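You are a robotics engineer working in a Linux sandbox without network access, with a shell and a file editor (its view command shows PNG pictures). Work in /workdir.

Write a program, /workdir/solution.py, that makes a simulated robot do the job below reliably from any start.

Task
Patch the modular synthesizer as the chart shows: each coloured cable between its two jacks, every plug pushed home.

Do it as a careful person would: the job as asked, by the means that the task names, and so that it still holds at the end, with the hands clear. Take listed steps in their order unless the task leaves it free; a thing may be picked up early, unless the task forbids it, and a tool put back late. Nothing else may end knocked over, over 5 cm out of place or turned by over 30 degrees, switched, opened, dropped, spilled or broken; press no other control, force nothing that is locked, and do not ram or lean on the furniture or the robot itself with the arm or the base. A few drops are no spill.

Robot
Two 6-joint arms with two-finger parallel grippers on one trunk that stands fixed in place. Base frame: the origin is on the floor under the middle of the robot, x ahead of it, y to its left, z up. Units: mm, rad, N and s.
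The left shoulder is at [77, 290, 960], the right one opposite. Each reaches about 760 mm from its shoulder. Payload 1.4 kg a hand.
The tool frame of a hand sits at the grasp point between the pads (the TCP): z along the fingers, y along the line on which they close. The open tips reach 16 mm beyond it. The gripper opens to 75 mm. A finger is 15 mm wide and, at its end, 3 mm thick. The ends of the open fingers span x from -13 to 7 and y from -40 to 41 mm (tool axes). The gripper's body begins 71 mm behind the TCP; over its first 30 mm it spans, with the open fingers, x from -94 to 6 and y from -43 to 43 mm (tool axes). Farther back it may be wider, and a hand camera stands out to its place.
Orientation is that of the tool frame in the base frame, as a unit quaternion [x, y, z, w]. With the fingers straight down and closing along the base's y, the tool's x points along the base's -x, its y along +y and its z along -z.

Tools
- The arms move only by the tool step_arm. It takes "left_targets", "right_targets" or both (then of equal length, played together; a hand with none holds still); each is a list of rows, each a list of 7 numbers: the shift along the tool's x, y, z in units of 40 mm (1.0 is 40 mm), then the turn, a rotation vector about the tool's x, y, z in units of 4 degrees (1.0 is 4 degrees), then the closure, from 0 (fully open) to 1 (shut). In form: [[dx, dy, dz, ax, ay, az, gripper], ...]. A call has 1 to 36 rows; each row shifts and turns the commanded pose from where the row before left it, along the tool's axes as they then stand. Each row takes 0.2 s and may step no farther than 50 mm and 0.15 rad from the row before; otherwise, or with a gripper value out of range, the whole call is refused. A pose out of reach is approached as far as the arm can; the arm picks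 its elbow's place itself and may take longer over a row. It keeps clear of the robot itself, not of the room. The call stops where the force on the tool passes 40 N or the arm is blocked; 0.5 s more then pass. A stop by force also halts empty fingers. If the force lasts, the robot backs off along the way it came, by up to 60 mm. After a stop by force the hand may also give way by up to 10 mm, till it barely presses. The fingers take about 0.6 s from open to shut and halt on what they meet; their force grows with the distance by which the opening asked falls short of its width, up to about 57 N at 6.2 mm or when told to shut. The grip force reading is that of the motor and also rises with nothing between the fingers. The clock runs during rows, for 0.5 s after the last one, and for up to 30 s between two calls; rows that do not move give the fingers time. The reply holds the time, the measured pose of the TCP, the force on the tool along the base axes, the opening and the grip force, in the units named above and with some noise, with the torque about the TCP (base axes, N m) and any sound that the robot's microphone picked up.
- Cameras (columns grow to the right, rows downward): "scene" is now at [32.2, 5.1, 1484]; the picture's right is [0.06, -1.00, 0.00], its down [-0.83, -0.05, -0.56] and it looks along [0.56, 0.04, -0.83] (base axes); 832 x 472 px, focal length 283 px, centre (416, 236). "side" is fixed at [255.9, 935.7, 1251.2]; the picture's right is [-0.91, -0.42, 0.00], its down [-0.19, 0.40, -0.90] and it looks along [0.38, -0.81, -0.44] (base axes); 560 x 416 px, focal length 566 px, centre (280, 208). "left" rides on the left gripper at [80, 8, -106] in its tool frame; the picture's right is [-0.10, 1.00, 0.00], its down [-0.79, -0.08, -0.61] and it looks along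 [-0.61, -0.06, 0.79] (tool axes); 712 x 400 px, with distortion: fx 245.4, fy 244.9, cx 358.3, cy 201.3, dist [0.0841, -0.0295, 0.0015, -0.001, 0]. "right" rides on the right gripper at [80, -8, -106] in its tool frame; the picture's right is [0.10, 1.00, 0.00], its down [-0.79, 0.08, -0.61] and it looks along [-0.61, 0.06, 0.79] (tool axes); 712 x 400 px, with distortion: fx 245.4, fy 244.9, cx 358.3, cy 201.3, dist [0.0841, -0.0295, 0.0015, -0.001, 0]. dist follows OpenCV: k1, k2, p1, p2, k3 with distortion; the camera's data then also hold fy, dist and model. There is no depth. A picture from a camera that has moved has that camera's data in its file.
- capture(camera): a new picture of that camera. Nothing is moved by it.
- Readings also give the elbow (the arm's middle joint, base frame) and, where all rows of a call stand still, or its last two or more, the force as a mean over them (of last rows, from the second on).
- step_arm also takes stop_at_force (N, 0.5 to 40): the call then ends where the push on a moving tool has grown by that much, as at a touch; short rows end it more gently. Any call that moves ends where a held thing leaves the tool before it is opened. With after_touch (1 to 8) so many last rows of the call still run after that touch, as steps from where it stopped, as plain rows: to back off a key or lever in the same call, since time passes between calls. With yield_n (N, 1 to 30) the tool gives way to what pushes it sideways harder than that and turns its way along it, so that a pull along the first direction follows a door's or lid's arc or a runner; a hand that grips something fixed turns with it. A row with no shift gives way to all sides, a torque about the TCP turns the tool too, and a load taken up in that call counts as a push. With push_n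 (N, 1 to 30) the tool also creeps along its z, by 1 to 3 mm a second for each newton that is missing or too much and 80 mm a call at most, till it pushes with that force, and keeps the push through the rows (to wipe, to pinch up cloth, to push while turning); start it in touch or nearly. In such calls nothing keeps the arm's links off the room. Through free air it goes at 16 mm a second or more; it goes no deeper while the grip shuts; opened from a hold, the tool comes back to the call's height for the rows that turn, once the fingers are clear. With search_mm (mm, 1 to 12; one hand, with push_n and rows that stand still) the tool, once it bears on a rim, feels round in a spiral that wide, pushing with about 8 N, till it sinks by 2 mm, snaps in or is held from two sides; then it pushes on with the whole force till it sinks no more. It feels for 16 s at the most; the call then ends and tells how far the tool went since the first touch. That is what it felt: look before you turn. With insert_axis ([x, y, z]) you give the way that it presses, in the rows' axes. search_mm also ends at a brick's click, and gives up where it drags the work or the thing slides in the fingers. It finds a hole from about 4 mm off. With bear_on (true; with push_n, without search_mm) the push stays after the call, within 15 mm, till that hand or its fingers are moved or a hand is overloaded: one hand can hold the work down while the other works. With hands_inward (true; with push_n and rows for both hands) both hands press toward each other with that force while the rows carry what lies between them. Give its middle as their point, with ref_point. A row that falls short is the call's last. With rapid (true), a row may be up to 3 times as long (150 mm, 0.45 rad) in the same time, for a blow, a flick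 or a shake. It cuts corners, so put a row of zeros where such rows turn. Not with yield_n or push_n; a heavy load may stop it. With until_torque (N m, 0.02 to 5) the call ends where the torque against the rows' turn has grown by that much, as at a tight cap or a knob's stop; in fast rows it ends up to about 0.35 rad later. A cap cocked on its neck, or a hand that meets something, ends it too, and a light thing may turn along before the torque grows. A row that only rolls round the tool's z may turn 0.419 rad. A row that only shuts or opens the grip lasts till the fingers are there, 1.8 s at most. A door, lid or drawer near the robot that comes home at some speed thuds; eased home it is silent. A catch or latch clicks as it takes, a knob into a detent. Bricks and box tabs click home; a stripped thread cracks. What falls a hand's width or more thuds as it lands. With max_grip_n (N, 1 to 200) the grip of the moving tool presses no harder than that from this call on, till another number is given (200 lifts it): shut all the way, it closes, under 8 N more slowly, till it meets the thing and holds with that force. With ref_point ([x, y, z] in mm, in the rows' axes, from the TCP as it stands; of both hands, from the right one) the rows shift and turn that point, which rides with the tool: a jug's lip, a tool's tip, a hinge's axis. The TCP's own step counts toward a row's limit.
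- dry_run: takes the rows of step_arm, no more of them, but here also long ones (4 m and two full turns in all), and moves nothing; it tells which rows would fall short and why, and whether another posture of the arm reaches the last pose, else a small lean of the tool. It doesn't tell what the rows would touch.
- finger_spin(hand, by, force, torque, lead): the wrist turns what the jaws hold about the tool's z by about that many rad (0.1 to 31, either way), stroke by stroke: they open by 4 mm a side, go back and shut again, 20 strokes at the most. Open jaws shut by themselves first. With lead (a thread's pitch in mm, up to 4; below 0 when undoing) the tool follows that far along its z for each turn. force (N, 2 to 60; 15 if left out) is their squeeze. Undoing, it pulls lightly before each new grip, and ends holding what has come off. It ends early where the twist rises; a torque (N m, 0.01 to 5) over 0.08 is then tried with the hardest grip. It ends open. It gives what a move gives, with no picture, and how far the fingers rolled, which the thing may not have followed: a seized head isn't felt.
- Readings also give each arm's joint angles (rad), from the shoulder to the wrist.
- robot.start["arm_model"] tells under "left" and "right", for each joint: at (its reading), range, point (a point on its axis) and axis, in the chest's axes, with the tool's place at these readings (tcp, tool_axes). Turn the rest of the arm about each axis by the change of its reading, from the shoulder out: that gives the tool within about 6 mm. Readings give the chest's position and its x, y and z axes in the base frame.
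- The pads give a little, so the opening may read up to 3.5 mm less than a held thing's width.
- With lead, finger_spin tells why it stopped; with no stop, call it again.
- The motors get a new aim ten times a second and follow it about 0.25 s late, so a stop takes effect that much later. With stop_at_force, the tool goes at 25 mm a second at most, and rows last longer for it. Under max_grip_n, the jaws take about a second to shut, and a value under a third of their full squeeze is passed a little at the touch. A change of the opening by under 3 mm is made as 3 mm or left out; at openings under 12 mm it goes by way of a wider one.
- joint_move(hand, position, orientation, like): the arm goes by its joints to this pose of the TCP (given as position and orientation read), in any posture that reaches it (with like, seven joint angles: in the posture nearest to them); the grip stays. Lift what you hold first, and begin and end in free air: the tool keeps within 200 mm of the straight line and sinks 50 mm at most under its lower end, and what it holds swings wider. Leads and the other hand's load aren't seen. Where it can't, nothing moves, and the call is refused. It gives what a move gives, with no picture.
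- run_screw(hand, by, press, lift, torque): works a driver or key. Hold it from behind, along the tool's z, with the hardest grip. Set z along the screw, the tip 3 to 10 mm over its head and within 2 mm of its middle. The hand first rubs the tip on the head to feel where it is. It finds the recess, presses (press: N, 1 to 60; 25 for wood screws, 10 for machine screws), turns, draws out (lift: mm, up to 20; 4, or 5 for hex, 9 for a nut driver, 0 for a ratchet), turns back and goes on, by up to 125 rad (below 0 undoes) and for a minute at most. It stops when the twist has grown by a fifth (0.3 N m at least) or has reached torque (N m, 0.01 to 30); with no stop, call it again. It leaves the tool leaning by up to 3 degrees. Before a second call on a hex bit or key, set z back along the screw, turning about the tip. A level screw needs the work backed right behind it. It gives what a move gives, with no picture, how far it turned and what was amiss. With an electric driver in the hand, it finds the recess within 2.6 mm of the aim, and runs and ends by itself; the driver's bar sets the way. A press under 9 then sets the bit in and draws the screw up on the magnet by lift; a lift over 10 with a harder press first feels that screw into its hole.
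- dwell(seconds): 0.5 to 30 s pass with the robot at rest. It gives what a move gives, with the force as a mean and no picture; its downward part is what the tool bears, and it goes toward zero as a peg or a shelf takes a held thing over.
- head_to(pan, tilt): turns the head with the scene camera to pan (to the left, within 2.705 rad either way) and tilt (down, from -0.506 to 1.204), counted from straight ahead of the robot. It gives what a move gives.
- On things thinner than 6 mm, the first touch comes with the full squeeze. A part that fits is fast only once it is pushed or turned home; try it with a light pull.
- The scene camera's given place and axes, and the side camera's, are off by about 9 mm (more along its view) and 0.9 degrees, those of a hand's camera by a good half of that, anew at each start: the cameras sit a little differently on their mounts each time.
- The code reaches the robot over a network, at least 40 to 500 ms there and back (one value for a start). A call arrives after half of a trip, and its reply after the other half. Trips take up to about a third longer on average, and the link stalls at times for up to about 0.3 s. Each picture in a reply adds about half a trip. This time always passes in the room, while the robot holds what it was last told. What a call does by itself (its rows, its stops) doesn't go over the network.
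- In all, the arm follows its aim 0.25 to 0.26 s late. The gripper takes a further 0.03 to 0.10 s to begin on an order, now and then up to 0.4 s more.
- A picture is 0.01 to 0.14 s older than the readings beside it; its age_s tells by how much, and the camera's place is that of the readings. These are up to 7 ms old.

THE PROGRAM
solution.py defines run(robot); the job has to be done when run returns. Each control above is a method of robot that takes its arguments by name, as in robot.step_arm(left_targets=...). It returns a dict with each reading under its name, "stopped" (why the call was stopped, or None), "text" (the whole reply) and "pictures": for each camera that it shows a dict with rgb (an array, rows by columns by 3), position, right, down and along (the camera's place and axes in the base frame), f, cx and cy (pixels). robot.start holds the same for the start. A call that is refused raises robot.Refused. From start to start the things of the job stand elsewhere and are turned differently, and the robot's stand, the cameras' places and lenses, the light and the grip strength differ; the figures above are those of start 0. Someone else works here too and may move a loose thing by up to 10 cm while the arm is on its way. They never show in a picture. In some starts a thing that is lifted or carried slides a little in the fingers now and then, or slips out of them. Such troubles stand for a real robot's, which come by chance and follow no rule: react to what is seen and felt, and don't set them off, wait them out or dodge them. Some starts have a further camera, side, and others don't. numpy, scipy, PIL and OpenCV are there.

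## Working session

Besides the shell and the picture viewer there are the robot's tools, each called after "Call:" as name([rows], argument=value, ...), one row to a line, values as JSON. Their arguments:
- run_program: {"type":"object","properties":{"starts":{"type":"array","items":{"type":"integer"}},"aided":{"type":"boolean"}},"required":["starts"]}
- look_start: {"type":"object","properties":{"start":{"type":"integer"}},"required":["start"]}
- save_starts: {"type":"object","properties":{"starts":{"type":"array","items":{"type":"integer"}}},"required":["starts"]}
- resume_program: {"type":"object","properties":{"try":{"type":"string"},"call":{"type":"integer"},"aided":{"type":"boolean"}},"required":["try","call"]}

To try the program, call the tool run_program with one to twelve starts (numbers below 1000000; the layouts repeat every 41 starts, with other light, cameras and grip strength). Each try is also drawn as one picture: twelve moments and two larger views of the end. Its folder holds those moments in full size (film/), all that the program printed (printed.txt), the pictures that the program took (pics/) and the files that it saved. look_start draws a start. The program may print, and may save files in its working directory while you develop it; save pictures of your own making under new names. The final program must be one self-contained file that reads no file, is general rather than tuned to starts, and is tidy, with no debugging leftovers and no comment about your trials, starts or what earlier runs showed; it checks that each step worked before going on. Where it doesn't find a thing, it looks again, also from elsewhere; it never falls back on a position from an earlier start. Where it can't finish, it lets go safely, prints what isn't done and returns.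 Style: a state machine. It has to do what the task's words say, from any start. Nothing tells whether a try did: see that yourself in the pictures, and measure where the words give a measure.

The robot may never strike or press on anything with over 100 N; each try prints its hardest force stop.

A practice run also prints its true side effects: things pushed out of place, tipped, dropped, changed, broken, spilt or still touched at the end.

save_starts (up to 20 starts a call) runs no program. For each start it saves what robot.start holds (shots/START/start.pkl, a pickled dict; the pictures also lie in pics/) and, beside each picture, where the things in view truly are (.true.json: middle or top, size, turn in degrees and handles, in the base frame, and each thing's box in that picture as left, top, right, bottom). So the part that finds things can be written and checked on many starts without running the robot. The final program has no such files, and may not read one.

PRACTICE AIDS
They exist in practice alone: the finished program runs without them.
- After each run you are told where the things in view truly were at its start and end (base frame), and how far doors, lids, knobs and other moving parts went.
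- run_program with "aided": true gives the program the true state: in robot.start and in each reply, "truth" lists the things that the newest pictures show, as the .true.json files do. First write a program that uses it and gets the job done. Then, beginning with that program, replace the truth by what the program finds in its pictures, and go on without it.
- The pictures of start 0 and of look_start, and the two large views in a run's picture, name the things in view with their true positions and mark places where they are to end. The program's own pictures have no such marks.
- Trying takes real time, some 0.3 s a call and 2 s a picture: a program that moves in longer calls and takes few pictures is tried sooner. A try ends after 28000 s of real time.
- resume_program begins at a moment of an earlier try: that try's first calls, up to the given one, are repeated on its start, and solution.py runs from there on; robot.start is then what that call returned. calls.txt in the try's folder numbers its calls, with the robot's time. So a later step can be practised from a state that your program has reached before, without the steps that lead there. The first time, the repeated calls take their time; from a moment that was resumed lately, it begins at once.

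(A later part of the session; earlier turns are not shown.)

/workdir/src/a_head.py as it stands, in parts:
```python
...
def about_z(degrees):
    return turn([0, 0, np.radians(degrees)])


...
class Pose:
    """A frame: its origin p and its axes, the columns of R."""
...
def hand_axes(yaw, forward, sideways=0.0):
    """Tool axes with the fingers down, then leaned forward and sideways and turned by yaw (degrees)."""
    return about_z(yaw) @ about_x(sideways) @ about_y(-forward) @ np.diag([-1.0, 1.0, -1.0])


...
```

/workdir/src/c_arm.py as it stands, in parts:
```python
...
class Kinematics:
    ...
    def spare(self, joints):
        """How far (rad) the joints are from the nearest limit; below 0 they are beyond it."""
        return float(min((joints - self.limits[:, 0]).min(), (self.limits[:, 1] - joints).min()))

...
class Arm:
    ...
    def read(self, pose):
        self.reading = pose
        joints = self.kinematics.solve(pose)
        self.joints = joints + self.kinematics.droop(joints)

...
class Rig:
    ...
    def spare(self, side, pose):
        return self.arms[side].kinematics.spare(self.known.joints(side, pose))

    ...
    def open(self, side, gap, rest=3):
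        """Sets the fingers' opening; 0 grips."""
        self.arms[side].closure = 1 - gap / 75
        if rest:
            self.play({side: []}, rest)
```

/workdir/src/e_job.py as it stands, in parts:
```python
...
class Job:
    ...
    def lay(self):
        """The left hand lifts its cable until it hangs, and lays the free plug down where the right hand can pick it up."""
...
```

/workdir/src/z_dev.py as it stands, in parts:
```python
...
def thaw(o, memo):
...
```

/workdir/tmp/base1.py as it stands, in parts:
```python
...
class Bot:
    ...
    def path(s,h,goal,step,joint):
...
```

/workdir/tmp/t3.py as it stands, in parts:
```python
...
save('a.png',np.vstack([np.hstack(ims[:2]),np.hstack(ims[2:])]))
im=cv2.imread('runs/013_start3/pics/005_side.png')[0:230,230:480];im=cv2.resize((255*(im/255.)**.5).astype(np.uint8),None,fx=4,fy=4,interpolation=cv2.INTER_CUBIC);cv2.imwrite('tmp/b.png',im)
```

Call:
run_program(starts=[12010,13021,14032,15043])

```text
start 12010: the program ran to its end; ended at 949 s after 525 calls; force stops 0; side effects: none; picture: runs/029_start12010/film.png
truly, at the start (base frame, mm): yellow synth cable middle [545.0, -10.0, 751.0]; yellow mini plug middle [432.0, -17.0, 754.0], turned -77.0 degrees; yellow mini plug middle [441.0, -52.0, 754.0], turned -77.0 degrees; red synth cable middle [560.0, -78.0, 751.0]; red mini plug middle [448.0, -86.0, 754.0], turned -77.0 degrees; red mini plug middle [456.0, -121.0, 754.0], turned -77.0 degrees; blue synth cable middle [592.0, -214.0, 751.0]; blue mini plug middle [480.0, -222.0, 754.0], turned -77.0 degrees; blue mini plug middle [488.0, -257.0, 754.0], turned -77.0 degrees; green synth cable middle [529.0, 58.0, 751.0]; green mini plug middle [417.0, 51.0, 754.0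], turned -77.0 degrees; green mini plug middle [425.0, 16.0, 754.0], turned -77.0 degrees; purple synth cable middle [576.0, -146.0, 751.0]; purple mini plug middle [464.0, -154.0, 754.0], turned -77.0 degrees; purple mini plug middle [472.0, -189.0, 754.0], turned -77.0 degrees; modular gain knob middle [600.0, 176.0, 796.0], turned to 218.0 degrees (shut 0.0, open 270.0)
truly, at the end (base frame, mm): yellow synth cable middle [594.0, 432.0, 829.0]; yellow mini plug middle [527.0, 395.0, 799.0], turned -3.0 degrees; yellow mini plug middle [531.0, 461.0, 799.0], turned 72.0 degrees; red synth cable middle [590.0, 362.0, 826.0]; red mini plug middle [523.0, 329.0, 799.0], turned 16.0 degrees; red mini plug middle [525.0, 362.0, 799.0], turned 87.0 degrees; blue synth cable middle [575.0, 255.0, 829.0]; blue mini plug middle [515.0, 197.0, 799.0], turned 6.0 degrees; blue mini plug middle [521.0, 296.0, 799.0], turned 62.0 degrees; green synth cable middle [584.0, 353.0, 815.0]; green mini plug middle [519.0, 263.0, 799.0], turned -5.0 degrees; green mini plug middle [572.0, 442.0, 799.0], turned 79.0 degrees; purple synth cable middle [596.0, 236.0, 822.0]; purple mini plug middle [556.0, 178.0, 799.0], turned -7.0 degrees; purple mini plug middle [517.0, 230.0, 799.0], turned 63.0 degrees; modular tempo knob middle [616.0, 439.0, 796.0], turned to 70.0 degrees (shut 0.0, open 270.0)
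truly, parts that move: modular gain knob turns from 0 (shut) to 270 (open) degrees: 218 at the start, 218 to 218 on the way, 218 at the end; modular tempo knob turns from 0 (shut) to 270 (open) degrees: 70 at the start, 70 to 70 on the way, 70 at the end; modular decay knob turns from 0 (shut) to 270 (open) degrees: 181 at the start, 181 to 181 on the way, 181 at the end; modular cutoff knob turns from 0 (shut) to 270 (open) degrees: 144 at the start, 144 to 144 on the way, 144 at the end; modular tune knob turns from 0 (shut) to 270 (open) degrees: 107 at the start, 107 to 107 on the way, 107 at the end
The patch is complete.

start 13021: the program ran to its end; ended at 768 s after 498 calls; force stops 0; side effects: none; picture: runs/029_start13021/film.png
truly, at the start (base frame, mm): yellow synth cable middle [579.0, 59.0, 751.0]; yellow mini plug middle [468.0, 75.0, 754.0], turned -89.0 degrees; yellow mini plug middle [469.0, 39.0, 754.0], turned -89.0 degrees; red synth cable middle [581.0, -11.0, 751.0]; red mini plug middle [469.0, 5.0, 754.0], turned -89.0 degrees; red mini plug middle [470.0, -31.0, 754.0], turned -89.0 degrees; blue synth cable middle [583.0, -151.0, 751.0]; blue mini plug middle [472.0, -135.0, 754.0], turned -89.0 degrees; blue mini plug middle [473.0, -171.0, 754.0], turned -89.0 degrees; green synth cable middle [578.0, 129.0, 751.0]; green mini plug middle [467.0, 145.0, 754.0], turned -89.0 degrees; green mini plug middle [467.0, 109.0, 754.0], turned -89.0 degrees; purple synth cable middle [582.0, -81.0, 751.0]; purple mini plug middle [471.0, -65.0, 754.0], turned -89.0 degrees; purple mini plug middle [471.0, -101.0, 754.0], turned -89.0 degrees; modular gain knob middle [624.0, 268.0, 796.0], turned to 218.0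 degrees (shut 0.0, open 270.0)
truly, at the end (base frame, mm): yellow synth cable middle [592.0, 522.0, 829.0]; yellow mini plug middle [528.0, 478.0, 799.0], turned -1.0 degrees; yellow mini plug middle [525.0, 544.0, 799.0], turned 68.0 degrees; red synth cable middle [595.0, 447.0, 824.0]; red mini plug middle [531.0, 412.0, 799.0], turned 4.0 degrees; red mini plug middle [530.0, 445.0, 799.0], turned 81.0 degrees; blue synth cable middle [593.0, 344.0, 827.0]; blue mini plug middle [537.0, 280.0, 799.0], turned 0.0 degrees; blue mini plug middle [533.0, 379.0, 799.0], turned 71.0 degrees; green synth cable middle [590.0, 441.0, 815.0]; green mini plug middle [534.0, 346.0, 799.0], turned -2.0 degrees; green mini plug middle [568.0, 529.0, 799.0], turned 63.0 degrees; purple synth cable middle [614.0, 325.0, 820.0]; purple mini plug middle [580.0, 266.0, 799.0], turned 5.0 degrees; purple mini plug middle [536.0, 313.0, 799.0], turned 85.0 degrees; modular synthesizer middle [582.0, 398.0, 765.0], turned -87.0 degrees
truly, parts that move: modular gain knob turns from 0 (shut) to 270 (open) degrees: 218 at the start, 218 to 218 on the way, 218 at the end; modular decay knob turns from 0 (shut) to 270 (open) degrees: 181 at the start, 181 to 181 on the way, 181 at the end; modular tempo knob turns from 0 (shut) to 270 (open) degrees: 70 at the start, 70 to 70 on the way, 70 at the end; modular tune knob turns from 0 (shut) to 270 (open) degrees: 107 at the start, 107 to 107 on the way, 107 at the end; modular cutoff knob turns from 0 (shut) to 270 (open) degrees: 144 at the start, 144 to 144 on the way, 144 at the end
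The patch is complete.

start 14032: the program ran to its end; ended at 759 s after 504 calls; force stops 0; side effects: none; picture: runs/029_start14032/film.png
truly, at the start (base frame, mm): yellow synth cable middle [541.0, -24.0, 751.0]; yellow mini plug middle [430.0, -5.0, 754.0], turned -90.0 degrees; yellow mini plug middle [430.0, -41.0, 754.0], turned -90.0 degrees; red synth cable middle [540.0, -94.0, 751.0]; red mini plug middle [430.0, -75.0, 754.0], turned -90.0 degrees; red mini plug middle [429.0, -111.0, 754.0], turned -90.0 degrees; blue synth cable middle [539.0, -234.0, 751.0]; blue mini plug middle [429.0, -215.0, 754.0], turned -90.0 degrees; blue mini plug middle [428.0, -251.0, 754.0], turned -90.0 degrees; green synth cable middle [541.0, 46.0, 751.0]; green mini plug middle [431.0, 65.0, 754.0], turned -90.0 degrees; green mini plug middle [430.0, 29.0, 754.0], turned -90.0 degrees; purple synth cable middle [540.0, -164.0, 751.0]; purple mini plug middle [429.0, -145.0, 754.0], turned -90.0 degrees; purple mini plug middle [429.0, -181.0, 754.0], turned -90.0 degrees; modular gain knob middle [523.0, 147.0, 796.0], turned to 218.0 degrees (shut 0.0, open 270.0)
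truly, at the end (base frame, mm): yellow synth cable middle [551.0, 402.0, 831.0]; yellow mini plug middle [478.0, 373.0, 799.0], turned -17.0 degrees; yellow mini plug middle [491.0, 438.0, 799.0], turned 49.0 degrees; red synth cable middle [536.0, 333.0, 825.0]; red mini plug middle [466.0, 309.0, 799.0], turned -12.0 degrees; red mini plug middle [472.0, 341.0, 799.0], turned 55.0 degrees; blue synth cable middle [509.0, 228.0, 831.0]; blue mini plug middle [441.0, 179.0, 799.0], turned -14.0 degrees; blue mini plug middle [460.0, 276.0, 799.0], turned 49.0 degrees; green synth cable middle [531.0, 324.0, 815.0]; green mini plug middle [454.0, 244.0, 799.0], turned -14.0 degrees; green mini plug middle [529.0, 414.0, 799.0], turned 45.0 degrees; purple synth cable middle [527.0, 207.0, 825.0]; purple mini plug middle [480.0, 155.0, 799.0], turned -32.0 degrees; purple mini plug middle [448.0, 211.0, 799.0], turned 41.0 degrees; modular tempo knob middle [572.0, 406.0, 796.0], turned to 70.0 degrees (shut 0.0, open 270.0)
truly, parts that move: modular gain knob turns from 0 (shut) to 270 (open) degrees: 218 at the start, 218 to 218 on the way, 218 at the end; modular tempo knob turns from 0 (shut) to 270 (open) degrees: 70 at the start, 70 to 70 on the way, 70 at the end; modular cutoff knob turns from 0 (shut) to 270 (open) degrees: 144 at the start, 144 to 144 on the way, 144 at the end; modular tune knob turns from 0 (shut) to 270 (open) degrees: 107 at the start, 107 to 107 on the way, 107 at the end; modular decay knob turns from 0 (shut) to 270 (open) degrees: 181 at the start, 181 to 181 on the way, 181 at the end
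The patch is complete.

start 15043: the program ran to its end; ended at 708 s after 487 calls; force stops 0; side effects: none; picture: runs/029_start15043/film.png
truly, at the start (base frame, mm): yellow synth cable middle [502.0, 79.0, 751.0]; yellow mini plug middle [389.0, 86.0, 754.0], turned -84.0 degrees; yellow mini plug middle [393.0, 51.0, 754.0], turned -84.0 degrees; red synth cable middle [508.0, 10.0, 751.0]; red mini plug middle [396.0, 17.0, 754.0], turned -84.0 degrees; red mini plug middle [400.0, -19.0, 754.0], turned -84.0 degrees; blue synth cable middle [522.0, -130.0, 751.0]; blue mini plug middle [410.0, -123.0, 754.0], turned -84.0 degrees; blue mini plug middle [414.0, -158.0, 754.0], turned -84.0 degrees; green synth cable middle [495.0, 149.0, 751.0]; green mini plug middle [382.0, 156.0, 754.0], turned -84.0 degrees; green mini plug middle [386.0, 120.0, 754.0], turned -84.0 degrees; purple synth cable middle [515.0, -60.0, 751.0]; purple mini plug middle [403.0, -53.0, 754.0], turned -84.0 degrees; purple mini plug middle [407.0, -89.0, 754.0], turned -84.0 degrees; cable board middle [482.0, 7.0, 744.0], turned -84.0 degrees
truly, at the end (base frame, mm): yellow synth cable middle [613.0, 515.0, 826.0]; yellow mini plug middle [539.0, 494.0, 799.0], turned -18.0 degrees; yellow mini plug middle [556.0, 558.0, 799.0], turned 40.0 degrees; red synth cable middle [593.0, 444.0, 824.0]; red mini plug middle [521.0, 430.0, 799.0], turned -20.0 degrees; red mini plug middle [530.0, 462.0, 799.0], turned 53.0 degrees; blue synth cable middle [557.0, 345.0, 828.0]; blue mini plug middle [486.0, 303.0, 799.0], turned -14.0 degrees; blue mini plug middle [512.0, 399.0, 799.0], turned 70.0 degrees; green synth cable middle [584.0, 442.0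, 815.0]; green mini plug middle [503.0, 367.0, 799.0], turned -23.0 degrees; green mini plug middle [592.0, 530.0, 799.0], turned 44.0 degrees; purple synth cable middle [573.0, 323.0, 825.0]; purple mini plug middle [522.0, 276.0, 799.0], turned -19.0 degrees; purple mini plug middle [495.0, 335.0, 799.0], turned 47.0 degrees; modular synthesizer middle [565.0, 401.0, 765.0], turned -106.0 degrees
truly, parts that move: modular gain knob turns from 0 (shut) to 270 (open) degrees: 218 at the start, 218 to 218 on the way, 218 at the end; modular tune knob turns from 0 (shut) to 270 (open) degrees: 107 at the start, 107 to 107 on the way, 107 at the end; modular cutoff knob turns from 0 (shut) to 270 (open) degrees: 144 at the start, 144 to 144 on the way, 144 at the end; modular decay knob turns from 0 (shut) to 270 (open) degrees: 181 at the start, 181 to 181 on the way, 181 at the end; modular tempo knob turns from 0 (shut) to 270 (open) degrees: 70 at the start, 70 to 70 on the way, 70 at the end
The patch is complete.
```

```bash
cd /workdir && cp solution.py tmp/final_v1.py && cat tmp/sum.sh tmp/L && bash tmp/sum.sh 028 | cut -c1-170 | head -190
```

```text
#!/bin/bash
# sum.sh RUN
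for d in /workdir/runs/$(printf %03d $1)_start*; do f=$d/log.txt; echo "== ${d##*start}: probes $(grep -c '===== probe' $f) shifts $(grep -c '===== shift' $f) lays $(grep -c '===== lay' $f) picks $(grep -c '\] gap ' $f) min take $(grep -E '\] take ' $f | awk '{print $5}' | sort -n | head -1) aim $(grep -E '\] aim ' $f | awk '{print $5}' | sort -n | head -1) marks $(grep -E '\] landmarks ' $f | awk '{print $5}' | sort -n | head -1) nosnap $(grep -E '\] seat .*False' $f | wc -l) maxstand $(grep -E ' standing ' $f | awk '$(NF-1)>0.55{print $NF}' | sort -n | tail -1) $(grep -E '\] (panel|chart) ' $f | awk '{printf "%s %s ", $4, $5}')"; grep -E "FAULT|SETBACK|===== (lay|unplug|set_down|relocate|shift)|left the tool|thud|pop|slid|passed 40|40 N" $f | cut -c1-260; done
#!/bin/bash
awk -F'[[ ]' -v a=$3 -v b=$4 '$2>=a && $2<=b' /workdir/runs/$(printf %03d $1)_start$2/log.txt | sed -E 's/ w[0-9]+\]/]/; s/ +/ /g' | grep -E "${5:-.}" | cut -c1-${W:-130}
== *: probes  shifts  lays  picks  min take  aim  marks  nosnap 0 maxstand  tmp/sum.sh: line 3: printf: 028: invalid octal number
grep: /workdir/runs/002_start*/log.txt: No such file or directory
grep: /workdir/runs/002_start*/log.txt: No such file or directory
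grep: /workdir/runs/002_start*/log.txt: No such file or directory
grep: /workdir/runs/002_start*/log.txt: No such file or directory
grep: /workdir/runs/002_start*/log.txt: No such file or directory
grep: /workdir/runs/002_start*/log.txt: No such file or directory
grep: /workdir/runs/002_start*/log.txt: No such file or directory
grep: /workdir/runs/002_start*/log.txt: No such file or directory
grep: /workdir/runs/002_start*/log.txt: No such file or directory
grep: /workdir/runs/002_start*/log.txt: No such file or directory
grep: /workdir/runs/002_start*/log.txt: No such file or directory
```

```bash
cd /workdir && bash tmp/sum.sh 28 | grep -E "^==|FAULT|SETBACK|=====" | sed -E 's/ t[0-9]+ w[0-9]+//; s/ +/ /g' | cut -c1-95 | awk '/^==/{print $1,$2; next}{print}' | head -230
```

```text
== 1004:
[94] FAULT drop right present 10 11 [418.97 133.71 921.11]
[97] SETBACK present the plug slipped out of the right hand
[114] SETBACK pick the fingers did not get the pin
[129] SETBACK pick the fingers did not get the pin
[143] SETBACK pick the fingers did not get the pin
[156] SETBACK pick the fingers did not get the pin
[171] SETBACK pick the fingers did not get the pin
[183] SETBACK pick the fingers did not get the pin
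[198] SETBACK pick the fingers did not get the pin
[211] SETBACK pick the fingers did not get the pin
[225] SETBACK pick the fingers did not get the pin
[238] SETBACK pick the fingers did not get the pin
[252] SETBACK pick the fingers did not get the pin
[392] FAULT drop left pick 15 17 [436.66 56.68 860.15]
[395] SETBACK pick the plug slipped out of the left hand
[428] FAULT panel [-29.51 -87.91 0. 0. 0. 0.02]
[431] FAULT drop left carry 1 5 [399.78 299.27 944.61]
[434] SETBACK carry the plug slipped out of the left hand
[448] ===== lay red
[459] ===== shift red
[483] SETBACK carry the synthesizer is not seen where it was
[486] ===== relocate red
== 11056:
[81] FAULT drop right carry 6 11 [458.73 59.91 908.52]
[84] SETBACK carry the plug slipped out of the right hand
[87] ===== lay green
[167] FAULT drop left take 3 4 [465.7 127.07 920.62]
[170] SETBACK take the plug slipped out of the left hand
[355] FAULT drop right present 5 15 [460.62 -78.13 840.05]
[358] SETBACK present the plug slipped out of the right hand
[389] FAULT drop left pick 1 9 [525.42 58.14 860.83]
[391] SETBACK pick the plug slipped out of the left hand
[419] SETBACK pick the plug is no longer where it was
[422] ===== lay red
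[431] SETBACK lay the cable's free plug did not come to lie in reach
[434] ===== lay red
[454] SETBACK pick the fingers did not get the pin
[457] ===== set_down red
[486] ===== lay red
[506] SETBACK pick the fingers did not get the pin
[520] SETBACK pick the fingers did not get the pin
[534] SETBACK pick the fingers did not get the pin
[537] ===== set_down red
[549] ===== shift red
== 2071:
[57] ===== lay green
[86] FAULT drop right pick 1 4 [492.86 85.17 782.57]
[89] SETBACK pick the plug slipped out of the right hand
[92] ===== lay green
[112] SETBACK pick the fingers did not get the pin
[135] FAULT drop left pick 2 4 [521.75 229.16 928.88]
[138] SETBACK pick the plug slipped out of the left hand
[150] ===== lay green
[159] SETBACK lay the cable's free plug did not come to lie in reach
[162] ===== lay green
[171] SETBACK lay the cable's free plug did not come to lie in reach
[174] ===== lay green
[183] SETBACK lay the cable's free plug did not come to lie in reach
[186] ===== set_down green
[189] SETBACK set_down a hand was stopped on its way
[192] ===== set_down green
[250] FAULT drop right present 6 9 [429.3 241.65 914.36]
[253] SETBACK present the plug slipped out of the right hand
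[261] ===== unplug yellow
[270] ===== lay yellow
[298] SETBACK pick the fingers did not get the pin
[311] FAULT panel [ 11.47 -41.15 0. 0. 0. 0. ]
[315] SETBACK carry the synthesizer is not seen where it was
[318] ===== relocate yellow
== 220:
[61] FAULT drop right take 4 4 [567.34 88.17 849.13]
[64] SETBACK take the plug slipped out of the right hand
[102] SETBACK pick the plug is no longer where it was
[105] ===== lay green
[143] SETBACK pick the fingers did not get the pin
[164] FAULT drop left carry 5 5 [ 602.18 219.87 1006.23]
[167] SETBACK carry the plug slipped out of the left hand
[179] ===== lay green
[188] SETBACK lay the cable's free plug did not come to lie in reach
[191] ===== lay green
[200] SETBACK lay the cable's free plug did not come to lie in reach
[203] ===== lay green
[212] SETBACK lay the cable's free plug did not come to lie in reach
[215] ===== set_down green
[221] SETBACK set_down a hand was stopped on its way
[243] SETBACK take the plug is not seen in the right hand
[250] SETBACK take the plug is not seen in the right hand
[257] SETBACK take the plug is not seen in the right hand
[260] ===== set_down yellow
[290] FAULT drop left pick 13 14 [574.79 61.9 862.41]
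[293] SETBACK pick the plug slipped out of the left hand
[327] FAULT drop right present 2 14 [550.76 19.4 832.59]
[330] SETBACK present the plug slipped out of the right hand
[365] SETBACK pick the plug is no longer where it was
[368] ===== lay yellow
[377] SETBACK lay the cable's free plug did not come to lie in reach
[380] ===== lay yellow
[389] SETBACK lay the cable's free plug did not come to lie in reach
[392] ===== set_down yellow
[400] SETBACK find a hand was stopped on its way
[435] SETBACK pick the fingers did not get the pin
[438] ===== set_down yellow
[460] SETBACK take the plug is not seen in the right hand
== 3097:
[316] FAULT drop left carry 1 9 [444.85 232. 931.12]
[319] SETBACK carry the plug slipped out of the left hand
[327] ===== unplug red
[335] ===== lay red
[366] FAULT bad hold
[366] SETBACK probe fake
[369] ===== set_down red
[387] ===== lay red
[396] SETBACK lay the cable's free plug did not come to lie in reach
[399] ===== lay red
[410] ===== shift red
[425] ===== shift red
[440] ===== shift red
[455] SETBACK pick the plug is no longer where it was
[458] ===== lay red
[469] ===== shift red
[483] ===== set_down red
[515] SETBACK take the left hand did not get the plug
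[522] SETBACK take the plug is not seen in the right hand
[534] FAULT drop left take 1 4 [446.25 10.64 868.05]
[537] SETBACK take the plug slipped out of the left hand
[562] ===== lay purple
[578] SETBACK pick the fingers did not get the pin
[588] SETBACK pick the fingers did not get the pin
[598] SETBACK pick the fingers did not get the pin
[601] ===== set_down purple
[611] ===== shift purple
[625] ===== shift purple
[642] ===== shift purple
[666] SETBACK pick the fingers did not get the pin
[681] FAULT drop right pick 2 4 [411.33 -18.51 814.54]
[684] SETBACK pick the plug slipped out of the right hand
== 5026:
[115] FAULT drop left carry 2 5 [554.96 522.54 925.42]
[118] SETBACK carry the plug slipped out of the left hand
[126] ===== unplug green
[135] ===== lay green
[144] SETBACK lay the cable's free plug did not come to lie in reach
[147] ===== lay green
[156] SETBACK lay the cable's free plug did not come to lie in reach
[159] ===== lay green
[168] SETBACK lay the cable's free plug did not come to lie in reach
[171] ===== set_down green
[200] ===== lay green
[209] SETBACK lay the cable's free plug did not come to lie in reach
[212] ===== lay green
[221] SETBACK lay the cable's free plug did not come to lie in reach
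[224] ===== lay green
[233] SETBACK lay the cable's free plug did not come to lie in reach
[236] ===== set_down green
[367] FAULT drop right take 4 4 [527.08 43.71 852.76]
[370] SETBACK take the plug slipped out of the right hand
[418] FAULT drop right carry 9 11 [499.92 208.2 913.3 ]
[421] SETBACK carry the plug slipped out of the right hand
[424] ===== lay red
[436] FAULT drop left pick 2 6 [552.41 141.5 879.53]
[439] SETBACK pick the plug slipped out of the left hand
[472] ===== lay red
[481] SETBACK lay the cable's free plug did not come to lie in reach
[484] ===== lay red
[493] SETBACK lay the cable's free plug did not come to lie in reach
[496] ===== lay red
[505] SETBACK lay the cable's free plug did not come to lie in reach
[508] ===== set_down red
[530] SETBACK find no plug is in sight and in reach
== 7036:
[51] FAULT bad R hold
[51] SETBACK take fake
[54] ===== set_down green
[69] SETBACK pick the fingers did not get the pin
[92] SETBACK pick the fingers did not get the pin
[122] SETBACK pick the fingers did not get the pin
[154] SETBACK pick the plug is no longer where it was
[157] ===== lay green
[204] FAULT drop right take 2 6 [397.89 52.3 914.06]
[207] SETBACK take the plug slipped out of the right hand
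[239] SETBACK pick the fingers did not get the pin
[272] SETBACK pick the fingers did not get the pin
[304] SETBACK pick the fingers did not get the pin
[335] SETBACK pick the fingers did not get the pin
[360] SETBACK pick the fingers did not get the pin
[548] FAULT drop left carry 4 5 [412.48 344.33 896.95]
[551] SETBACK carry the plug slipped out of the left hand
[559] ===== unplug red
[568] ===== lay red
[577] SETBACK lay the cable's free plug did not come to lie in reach
[580] ===== lay red
[589] SETBACK lay the cable's free plug did not come to lie in reach
[592] ===== lay red
[601] SETBACK lay the cable's free plug did not come to lie in reach
[604] ===== set_down red
[614] ===== shift red
[636] SETBACK pick the fingers did not get the pin
[854] FAULT drop left pick 7 17 [ 494.34 -183.47 862.37]
[857] SETBACK pick the plug slipped out of the left hand
== 9046:
[133] FAULT drop right take 2 5 [438.23 -22.65 848.22]
[136] SETBACK take the plug slipped out of the right hand
[379] FAULT drop left carry 5 11 [459.83 89.39 945.95]
[382] SETBACK carry the plug slipped out of the left hand
[390] ===== unplug purple
[398] ===== lay purple
[510] FAULT drop right carry 1 5 [426.43 -33.85 915.41]
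[513] SETBACK carry the plug slipped out of the right hand
[516] ===== lay blue
[536] FAULT drop left carry 3 10 [462.34 -26.27 955.66]
[539] SETBACK carry the plug slipped out of the left hand
[550] ===== lay blue
[559] SETBACK lay the cable's free plug did not come to lie in reach
[562] ===== lay blue
[573] ===== shift blue
[601] SETBACK pick the fingers did not get the pin
[613] SETBACK pick the fingers did not get the pin
[616] ===== set_down blue
[618] SETBACK set_down a hand was stopped on its way
[621] ===== set_down blue
[643] SETBACK find no plug is in sight and in reach
[650] SETBACK inspect a hand was stopped on its way
```

```bash
cd /workdir && for s in 2071 220 5026 7036 9046 3097 11056 1004; do echo $s $(ls runs/028_start$s/ | grep -E '^p_.*side.png' | sed 's/p_//; s/_side.png//' | tr '\n' ' '); done; cat tmp/mm.py
```

```text
2071 060 062 064 090 095 097 099 113 139 153 155 157 160 165 167 169 172 177 179 181 184 190 254 273 275 277 299 316 705
220 065 103 108 110 112 144 168 182 184 186 189 194 196 198 201 206 208 210 213 222 244 251 258 294 331 366 371 373 375 378 383 385 387 390 401 436 461 727
5026 119 138 140 142 145 150 152 154 157 162 164 166 169 203 205 207 210 215 217 219 222 227 229 231 234 371 422 427 429 431 440 475 477 479 482 487 489 491 494 499 501 503 506 531 731
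7036 052 070 093 123 155 160 162 164 208 240 273 305 336 361 552 571 573 575 578 583 585 587 590 595 597 599 602 637 858 972
9046 137 383 401 403 405 514 519 521 523 540 553 555 557 560 565 567 569 602 614 619 644 651 665
3097 320 338 340 342 367 390 392 394 397 402 404 406 456 461 463 465 516 523 538 565 567 569 579 589 599 667 685 805
11056 085 090 092 094 171 359 392 420 425 427 429 432 437 439 441 455 489 491 493 507 521 535 770
1004 098 115 130 144 157 172 184 199 212 226 239 253 396 435 451 453 455 484 723
# mm.py cols scale RUN:START:CALL ... : single pictures from several runs
import sys,subprocess,cv2,numpy as np
ims=[]
for a in sys.argv[3:]:
    r,s,c=a.split(':')[:3]; crop=a.split(':')[3:]
    subprocess.run(['python3','/workdir/tmp/show.py',r+':'+s,c,c,'1',sys.argv[2],'-']+crop,capture_output=True); im=cv2.imread('/workdir/tmp/a.png'); cv2.putText(im,s,(im.shape[1]-60,14),0,0.45,(0,255,255),1); ims.append(im)
cols=int(sys.argv[1]);h=max(i.shape[0] for i in ims);w=max(i.shape[1] for i in ims);M=np.zeros((-(-len(ims)//cols)*h,cols*w,3),np.uint8)
for j,i in enumerate(ims): M[j//cols*h:j//cols*h+i.shape[0],j%cols*w:j%cols*w+i.shape[1]]=i
cv2.imwrite('/workdir/tmp/a.png',M)
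```

```bash
cd /workdir && python3 - <<'EOF'
import cv2,numpy as np
L=[('2071',62),('2071',155),('220',184),('220',373),('5026',140),('5026',429),('7036',162),('7036',573),('9046',403),('9046',521),('3097',340),('1004',453)]
ims=[]
for s,c in L:
    im=cv2.imread(f'runs/028_start{s}/p_{c:03d}_side.png'); cv2.putText(im,f'{s}:{c}',(5,15),0,0.5,(0,255,255),1); ims.append(cv2.resize(im,(480,356)))
cv2.imwrite('tmp/a.png',np.vstack([np.hstack(ims[i:i+4]) for i in (0,4,8)]))
EOF
```

```text
(no output)
```

View /workdir/tmp/a.png

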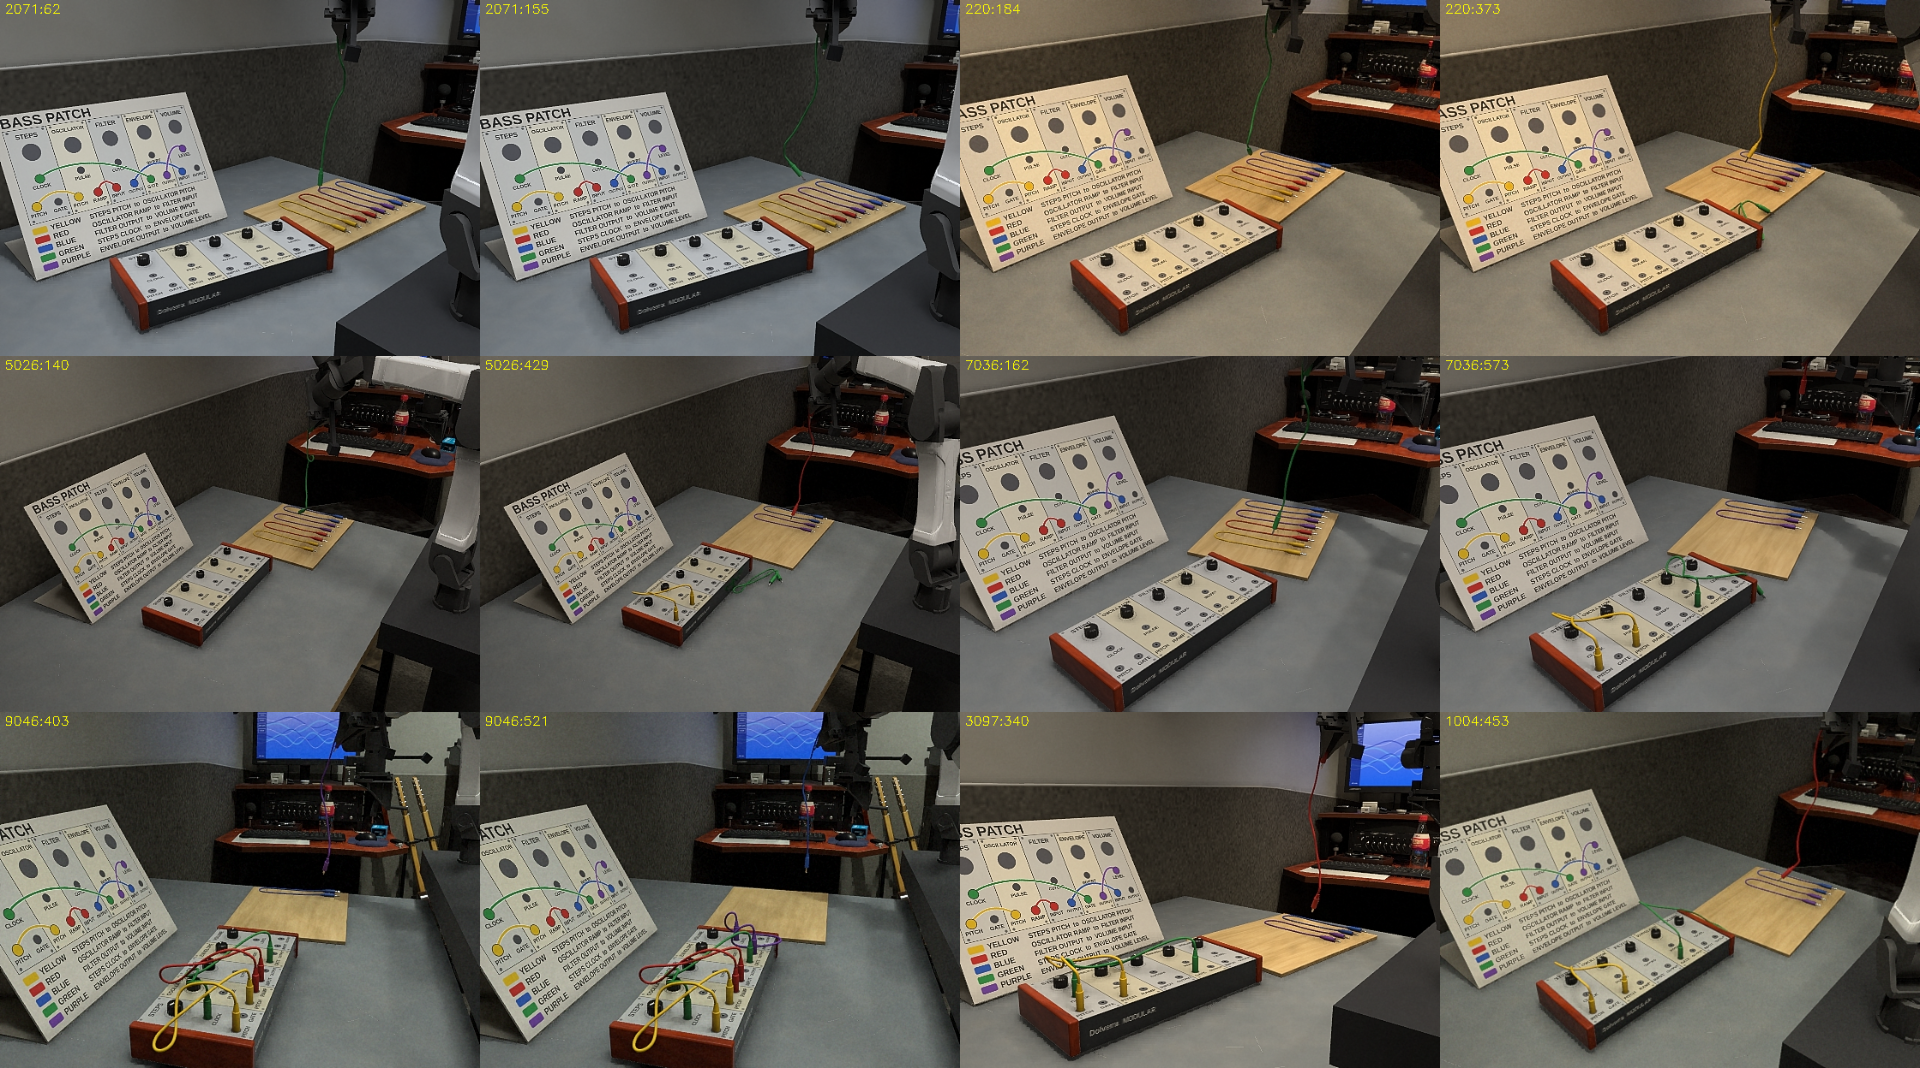

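```bash
cd /workdir && cat tmp/lib.py && cat > tmp/t1.py <<'EOF'
import sys; sys.path.insert(0,'/workdir/tmp')
import pickle, numpy as np
src=''.join(open('/workdir/src/'+f).read() for f in ('a_head.py','b_panel.py','c_arm.py','d_plug.py','e_job.py','z_dev.py'))
exec(src)
import glob
n,state,fz=pickle.load(open(sorted(glob.glob('/workdir/runs/028_start9046/ck_*lay.pk'))[0],'rb')); job=thaw(fz,{}); rig=job.rig
print(rig.arms['left'].kinematics.limits.T, np.abs(rig.arms['left'].kinematics.links), rig.arms['left'].kinematics.wrist)
for p in ([450,0,1250],[450,0,1300],[500,0,1300],[450,50,1300],[400,0,1300],[500,50,1350]):
    for lean in (60,75,90,105):
        print(p,lean,[round(rig.spare('left',Pose(p,hand_axes(-35,lean)@about_z(roll))),2) for roll in (-110,-90,-60,0,60,90,110)])
print('R')
for p in ([450,0,900],[450,0,950],[500,0,950],[550,0,950],[500,50,950],[500,0,1000]):
    for lean in (70,90,105,120):
        print(p,lean,[round(rig.spare('right',Pose(p,hand_axes(yaw,lean))),2) for yaw in (0,15,30,45,60,75,90)])
EOF
python3 tmp/t1.py
```

```text
import sys,pickle,json,glob,time
def log(*a): pass
for f in ('a_head','b_panel','c_arm','d_plug'): exec(open('/workdir/src/%s.py'%f).read())
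np.set_printoptions(precision=2,suppress=True,linewidth=200)
def start(n): return pickle.load(open('/workdir/shots/%d/start.pkl'%n,'rb'))
def save(name,rgb): cv2.imwrite('/workdir/tmp/'+name,rgb[...,::-1] if rgb.ndim==3 else rgb)
def load_view(path):
    j=json.load(open(path[:-4]+'.json'));j['rgb']=cv2.imread(path)[...,::-1];return View(j)
def draw_plug(im,view,P,k=1,col=(255,255,255)):
    a=P.R[:,2];n=unit(np.cross(a,P.p-view.pose.p))
    pts=[(14,0),(0,1.7),(0,5),(-BODY,5),(-BODY,3.7),(-36,2),(-36,-2),(-BODY,-3.7),(-BODY,-5),(0,-5),(0,-1.7)]
    px=(view.project(np.array([P.p+s*a+r*n for s,r in pts]))+.5)*k-.5
    cv2.polylines(im,[np.round(px*16).astype(np.int32)],True,col,1,cv2.LINE_AA,4)
def load_ck(path):
    g=globals()
    if 'Job' not in g: exec(open('/workdir/src/e_job.py').read(),g)
    if 'thaw' not in g: exec(open('/workdir/src/z_dev.py').read(),g)
    return thaw(pickle.load(open(glob.glob(path)[0],'rb'))[2],{})
[[-2.58 -1.54  0.54 -1.54  0.03 -2.06]
 [ 3.02  2.06  3.05  1.54  3.11  2.06]] [264.01 252.27  73.98] [ -44.     -0.   -166.26]
[450, 0, 1250] 60 [0.16, 0.37, 0.03, -0.42, -0.05, 0.32, 0.24]
[450, 0, 1250] 75 [0.14, 0.49, 0.75, 0.57, 0.72, 0.55, 0.2]
[450, 0, 1250] 90 [0.13, 0.48, 1.0, 1.03, 1.03, 0.5, 0.15]
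[450, 0, 1250] 105 [0.11, 0.46, 0.98, 1.06, 0.97, 0.45, 0.11]
[450, 0, 1300] 60 [-0.15, -0.42, -0.59, -0.78, -0.62, -0.44, -0.32]
[450, 0, 1300] 75 [0.14, 0.49, 0.35, -0.0, 0.31, 0.53, 0.2]
[450, 0, 1300] 90 [0.13, 0.48, 0.87, 0.73, 0.85, 0.5, 0.15]
[450, 0, 1300] 105 [0.11, 0.46, 0.98, 1.11, 0.98, 0.45, 0.11]
[500, 0, 1300] 60 [-0.48, -0.6, -0.79, -0.96, -0.78, -0.6, -0.47]
[500, 0, 1300] 75 [0.16, 0.31, -0.04, -0.43, -0.02, 0.33, 0.17]
[500, 0, 1300] 90 [0.13, 0.48, 0.69, 0.55, 0.69, 0.5, 0.15]
[500, 0, 1300] 105 [0.09, 0.44, 0.97, 0.95, 1.01, 0.48, 0.13]
[450, 50, 1300] 60 [0.13, -0.33, -0.5, -0.66, -0.48, -0.31, 0.17]
[450, 50, 1300] 75 [0.18, 0.53, 0.47, 0.25, 0.5, 0.52, 0.17]
[450, 50, 1300] 90 [0.13, 0.48, 0.96, 0.84, 0.97, 0.5, 0.15]
[450, 50, 1300] 105 [0.08, 0.42, 0.95, 1.2, 1.01, 0.48, 0.13]
[400, 0, 1300] 60 [0.11, -0.01, -0.44, -0.63, -0.49, -0.33, 0.14]
[400, 0, 1300] 75 [0.12, 0.47, 0.55, 0.29, 0.48, 0.59, 0.24]
[400, 0, 1300] 90 [0.12, 0.47, 1.0, 0.87, 0.97, 0.51, 0.16]
[400, 0, 1300] 105 [0.13, 0.48, 1.01, 1.22, 0.95, 0.42, 0.08]
[500, 50, 1350] 60 [-0.75, -0.88, -1.07, -1.24, -1.02, -0.83, -0.7]
[500, 50, 1350] 75 [0.04, -0.36, -0.53, -0.67, -0.48, -0.31, 0.14]
[500, 50, 1350] 90 [0.13, 0.48, 0.41, 0.22, 0.47, 0.5, 0.15]
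[500, 50, 1350] 105 [0.06, 0.41, 0.85, 0.78, 0.89, 0.5, 0.16]
R
[450, 0, 900] 70 [0.71, 0.84, 0.77, 0.76, 0.83, 0.74, 0.49]
[450, 0, 900] 90 [0.21, 0.11, 0.05, 0.04, 0.08, 0.15, 0.23]
[450, 0, 900] 105 [-0.45, -0.44, -0.46, -0.47, -0.47, -0.49, -0.63]
[450, 0, 900] 120 [-0.87, -0.83, -0.83, -0.84, -0.84, -0.88, -0.98]
[450, 0, 950] 70 [0.71, 0.92, 0.84, 0.84, 0.9, 0.74, 0.49]
[450, 0, 950] 90 [0.39, 0.32, 0.28, 0.27, 0.29, 0.33, 0.32]
[450, 0, 950] 105 [-0.31, -0.28, -0.28, -0.29, -0.3, -0.35, -0.52]
[450, 0, 950] 120 [-0.78, -0.73, -0.72, -0.72, -0.74, -0.79, -0.91]
[500, 0, 950] 70 [0.79, 1.07, 1.01, 1.03, 0.99, 0.7, 0.46]
[500, 0, 950] 90 [0.45, 0.38, 0.34, 0.34, 0.37, 0.43, 0.28]
[500, 0, 950] 105 [-0.17, -0.16, -0.17, -0.17, -0.18, -0.23, -0.42]
[500, 0, 950] 120 [-0.61, -0.58, -0.58, -0.58, -0.6, -0.66, -0.77]
[550, 0, 950] 70 [0.86, 1.17, 1.12, 1.14, 0.94, 0.66, 0.43]
[550, 0, 950] 90 [0.53, 0.46, 0.43, 0.43, 0.48, 0.55, 0.25]
[550, 0, 950] 105 [-0.04, -0.04, -0.05, -0.05, -0.06, -0.11, -0.29]
[550, 0, 950] 120 [-0.45, -0.43, -0.43, -0.44, -0.46, -0.51, -0.59]
[500, 50, 950] 70 [0.73, 1.02, 1.11, 1.1, 1.08, 0.78, 0.53]
[500, 50, 950] 90 [0.55, 0.46, 0.41, 0.4, 0.42, 0.48, 0.38]
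[500, 50, 950] 105 [-0.09, -0.07, -0.08, -0.09, -0.09, -0.12, -0.23]
[500, 50, 950] 120 [-0.52, -0.48, -0.47, -0.48, -0.49, -0.53, -0.61]
[500, 0, 1000] 70 [0.8, 1.1, 1.12, 1.13, 0.99, 0.69, 0.46]
[500, 0, 1000] 90 [0.63, 0.58, 0.55, 0.54, 0.56, 0.58, 0.28]
[500, 0, 1000] 105 [-0.01, 0.02, 0.02, 0.01, -0.01, -0.09, -0.31]
[500, 0, 1000] 120 [-0.5, -0.45, -0.43, -0.44, -0.48, -0.55, -0.69]
```

```bash
cd /workdir && grep -h "   # " runs/028_*/log.txt runs/026_*/log.txt | sed -E 's/^\[[^]]*\] +# //; s/[-0-9.]+/N/g' | cut -c1-420 | sort | uniq -c | sort -rn | head -40
```

```text
    175 step_arm {'stop_at_force': N} ['heard: snap', "stopped in row N (left hand): the force on the tool changed by as much as was asked; the commanded pose now lies on the row's line, as far along as the tool got"]
     39 step_arm {} ['left hand out of reach, approached as far as the arm can: row N (row N: the arm would meet the other arm; short by N mm and N rad)']
     30 step_arm {} ['right hand out of reach, approached as far as the arm can: row N (row N: the arm would meet the other arm; short by N mm and N rad)']
     15 step_arm {} ['heard: thud']
     14 step_arm {} ['hardest press of base, trunk or arm so far: N N']
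      9 step_arm {'stop_at_force': N} ['right hand out of reach, approached as far as the arm can: row N (row N: the arm would meet the other arm; short by N mm and N rad)']
      7 step_arm {} ['right hand out of reach, approached as far as the arm can: row N (row N: the arm would meet the other arm; short by N mm and N rad)', 'hardest press of base, trunk or arm so far: N N']
      6 step_arm {'stop_at_force': N} ['left hand out of reach, approached as far as the arm can: row N (row N: the arm would meet the other arm; short by N mm and N rad)']
      5 step_arm {} ['left hand out of reach, approached as far as the arm can: row N (row N: the arm would meet the other arm; short by N mm and N rad)', 'hardest press of base, trunk or arm so far: N N']
      5 step_arm {} ['heard: pop']
      4 step_arm {} ['stopped in row N (right hand): the force on the tool passed its limit at N N (the readings are from after the stop); the commanded pose is now the measured one']
      4 step_arm {} ["right hand out of reach, approached as far as the arm can: row N (row N: the arm can't take that pose from this posture; short by N mm and N rad)"]
      2 step_arm {} ['the right forearm leant on something, up to N N', 'hardest press of base, trunk or arm so far: N N']
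      2 step_arm {} ['the left forearm leant on something, up to N N']
      2 step_arm {} ['left hand out of reach, approached as far as the arm can: row N (row N: joint N at its end (N is at the shoulder); short by N mm and N rad)']
      2 step_arm {} ["left hand out of reach, approached as far as the arm can: row N (row N: the arm would meet the robot's body; short by N mm and N rad)", 'hardest press of base, trunk or arm so far: N N']
      1 step_arm {} ['right hand out of reach, approached as far as the arm can: row N (row N: joint N at its end (N is at the shoulder); short by N mm and N rad)']
      1 step_arm {} ['left hand out of reach, approached as far as the arm can: row N (row N: the arm would meet the other arm; short by N mm and N rad)', 'the right forearm leant on something, up to N N']
      1 step_arm {} ['left hand out of reach, approached as far as the arm can: row N (row N: the arm would meet the other arm; short by N mm and N rad)', 'the right forearm leant on something, up to N N', 'hardest press of base, trunk or arm so far: N N', 'stopped in row N (left hand): the force on the tool passed its limit at N N (the readings are from after the stop) (forearm on the other arm); the commanded pose is now t
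      1 step_arm {} ['left hand out of reach, approached as far as the arm can: row N (row N: the arm would meet the other arm; short by N mm and N rad)', 'the left forearm leant on something, up to N N', 'stopped in row N (right hand): the arm was blocked; the commanded pose is now the measured one']
      1 step_arm {} ['hardest press of base, trunk or arm so far: N N', 'stopped in row N (right hand): the force on the tool passed its limit at N N (the readings are from after the stop) (hand on the other arm); the commanded pose is now the measured one']
      1 step_arm {} ["left hand out of reach, approached as far as the arm can: row N (row N: the arm can't take that pose from this posture; short by N mm and N rad)", 'stopped in row N (right hand): the force on the tool passed its limit at N N (the readings are from after the stop) (hand on the other arm); the commanded pose is now the measured one']
      1 step_arm {'stop_at_force': N} ['hardest press of base, trunk or arm so far: N N', "stopped in row N (left hand): the force on the tool changed by as much as was asked; the commanded pose now lies on the row's line, as far along as the tool got"]
```

```bash
cd /workdir && grep -E "leant|on the other arm|hardest press|passed its limit|robot's body|this posture" runs/028_*/log.txt runs/026_*/log.txt runs/025_*/log.txt | sed -E 's/runs\///; s/\/log.txt//; s/ t[0-9]+ w[0-9]+//; s/out of reach, approached as far as the arm can/OOR/g; s/\(the readings are from after the stop\)//; s/; the commanded pose.*//; s/ +# step_arm//' | cut -c1-260 | head -50
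```

```text
028_start11056:[457] {} ["right hand OOR: row 5 (row 5: the arm can't take that pose from this posture; short by 16.0 mm and 0.052 rad)"]
028_start11056:[509] {} ["right hand OOR: row 3 (row 3: the arm can't take that pose from this posture; short by 5.0 mm and 0.017 rad)"]
028_start11056:[523] {} ["right hand OOR: row 4 (row 4: the arm can't take that pose from this posture; short by 16.0 mm and 0.052 rad)"]
028_start11056:[537] {} ["right hand OOR: row 4 (row 4: the arm can't take that pose from this posture; short by 15.0 mm and 0.035 rad)"]
028_start2071:[188] {} ['left hand OOR: row 5 (row 5: the arm would meet the other arm; short by 20.0 mm and 0.0 rad)', 'the left forearm leant on something, up to 16 N', 'stopped in row 5 (right hand): the arm was blocked
028_start2071:[192] {} ['the left forearm leant on something, up to 5 N']
028_start2071:[197] {} ['the left forearm leant on something, up to 8 N']
028_start220:[220] {} ["left hand OOR: row 5 (row 5: the arm can't take that pose from this posture; short by 24.0 mm and 0.035 rad)", 'stopped in row 5 (right hand): the force on the tool passed its limit at 40 N  (hand on the other arm)
028_start220:[399] {} ['stopped in row 3 (right hand): the force on the tool passed its limit at 40 N 
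028_start3097:[602] {} ['left hand OOR: row 3 (row 3: the arm would meet the other arm; short by 8.0 mm and 0.052 rad)', 'the right forearm leant on something, up to 7 N']
028_start5026:[384] {} ['stopped in row 1 (right hand): the force on the tool passed its limit at 40 N 
028_start9046:[617] {} ['left hand OOR: row 8 (row 8: the arm would meet the other arm; short by 20.0 mm and 0.052 rad)', 'the right forearm leant on something, up to 42 N', 'hardest press of base, trunk or arm so far: 43 N', 'stopped in row 8 (left hand): the
028_start9046:[618] {} ['the right forearm leant on something, up to 10 N', 'hardest press of base, trunk or arm so far: 43 N']
028_start9046:[621] {} ['the right forearm leant on something, up to 11 N', 'hardest press of base, trunk or arm so far: 43 N']
028_start9046:[622] {} ['hardest press of base, trunk or arm so far: 43 N']
028_start9046:[623] {} ['hardest press of base, trunk or arm so far: 43 N']
028_start9046:[624] {'stop_at_force': 8} ['hardest press of base, trunk or arm so far: 43 N', "stopped in row 10 (left hand): the force on the tool changed by as much as was asked
028_start9046:[625] {} ['hardest press of base, trunk or arm so far: 43 N']
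028_start9046:[626] {} ['left hand OOR: row 6 (row 6: the arm would meet the other arm; short by 3.0 mm and 0.0 rad)', 'hardest press of base, trunk or arm so far: 43 N']
028_start9046:[627] {} ['left hand OOR: row 1 (row 1: the arm would meet the other arm; short by 20.0 mm and 0.052 rad)', 'hardest press of base, trunk or arm so far: 43 N']
028_start9046:[628] {} ['right hand OOR: row 4 (row 4: the arm would meet the other arm; short by 29.0 mm and 0.052 rad)', 'hardest press of base, trunk or arm so far: 43 N']
028_start9046:[630] {} ['right hand OOR: row 1 (row 1: the arm would meet the other arm; short by 12.0 mm and 0.052 rad)', 'hardest press of base, trunk or arm so far: 43 N']
028_start9046:[632] {} ['right hand OOR: row 1 (row 1: the arm would meet the other arm; short by 13.0 mm and 0.052 rad)', 'hardest press of base, trunk or arm so far: 43 N']
028_start9046:[634] {} ['right hand OOR: row 1 (row 1: the arm would meet the other arm; short by 14.0 mm and 0.052 rad)', 'hardest press of base, trunk or arm so far: 43 N']
028_start9046:[636] {} ['right hand OOR: row 1 (row 1: the arm would meet the other arm; short by 12.0 mm and 0.052 rad)', 'hardest press of base, trunk or arm so far: 43 N']
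028_start9046:[638] {} ['right hand OOR: row 1 (row 1: the arm would meet the other arm; short by 13.0 mm and 0.052 rad)', 'hardest press of base, trunk or arm so far: 43 N']
028_start9046:[640] {} ['right hand OOR: row 1 (row 1: the arm would meet the other arm; short by 20.0 mm and 0.017 rad)', 'hardest press of base, trunk or arm so far: 43 N']
028_start9046:[642] {} ['hardest press of base, trunk or arm so far: 43 N']
028_start9046:[646] {} ['left hand OOR: row 3 (row 3: the arm would meet the other arm; short by 7.0 mm and 0.017 rad)', 'hardest press of base, trunk or arm so far: 43 N']
028_start9046:[647] {} ['left hand OOR: row 1 (row 1: the arm would meet the other arm; short by 20.0 mm and 0.052 rad)', 'hardest press of base, trunk or arm so far: 43 N']
028_start9046:[648] {} ['left hand OOR: row 5 (row 5: the arm would meet the other arm; short by 38.0 mm and 0.087 rad)', 'hardest press of base, trunk or arm so far: 43 N']
028_start9046:[649] {} ['hardest press of base, trunk or arm so far: 43 N', 'stopped in row 9 (right hand): the force on the tool passed its limit at 44 N  (hand on the other arm)
028_start9046:[650] {} ['hardest press of base, trunk or arm so far: 43 N']
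028_start9046:[653] {} ["left hand OOR: row 10 (row 10: the arm would meet the robot's body; short by 19.0 mm and 0.052 rad)", 'hardest press of base, trunk or arm so far: 43 N']
028_start9046:[654] {} ["left hand OOR: row 1 (row 1: the arm would meet the robot's body; short by 19.0 mm and 0.052 rad)", 'hardest press of base, trunk or arm so far: 43 N']
028_start9046:[655] {} ['hardest press of base, trunk or arm so far: 43 N']
028_start9046:[656] {} ['hardest press of base, trunk or arm so far: 43 N']
028_start9046:[657] {} ['hardest press of base, trunk or arm so far: 43 N']
028_start9046:[659] {} ['hardest press of base, trunk or arm so far: 43 N']
028_start9046:[661] {} ['hardest press of base, trunk or arm so far: 43 N']
028_start9046:[663] {} ['hardest press of base, trunk or arm so far: 43 N']
028_start9046:[664] {} ['hardest press of base, trunk or arm so far: 43 N']
028_start9046:[667] {} ['hardest press of base, trunk or arm so far: 43 N']
028_start9046:[668] {} ['hardest press of base, trunk or arm so far: 43 N']
026_start10260:[229] {} ['stopped in row 1 (right hand): the force on the tool passed its limit at 40 N 
026_start136:[317] {} ['stopped in row 1 (right hand): the force on the tool passed its limit at 40 N 
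```

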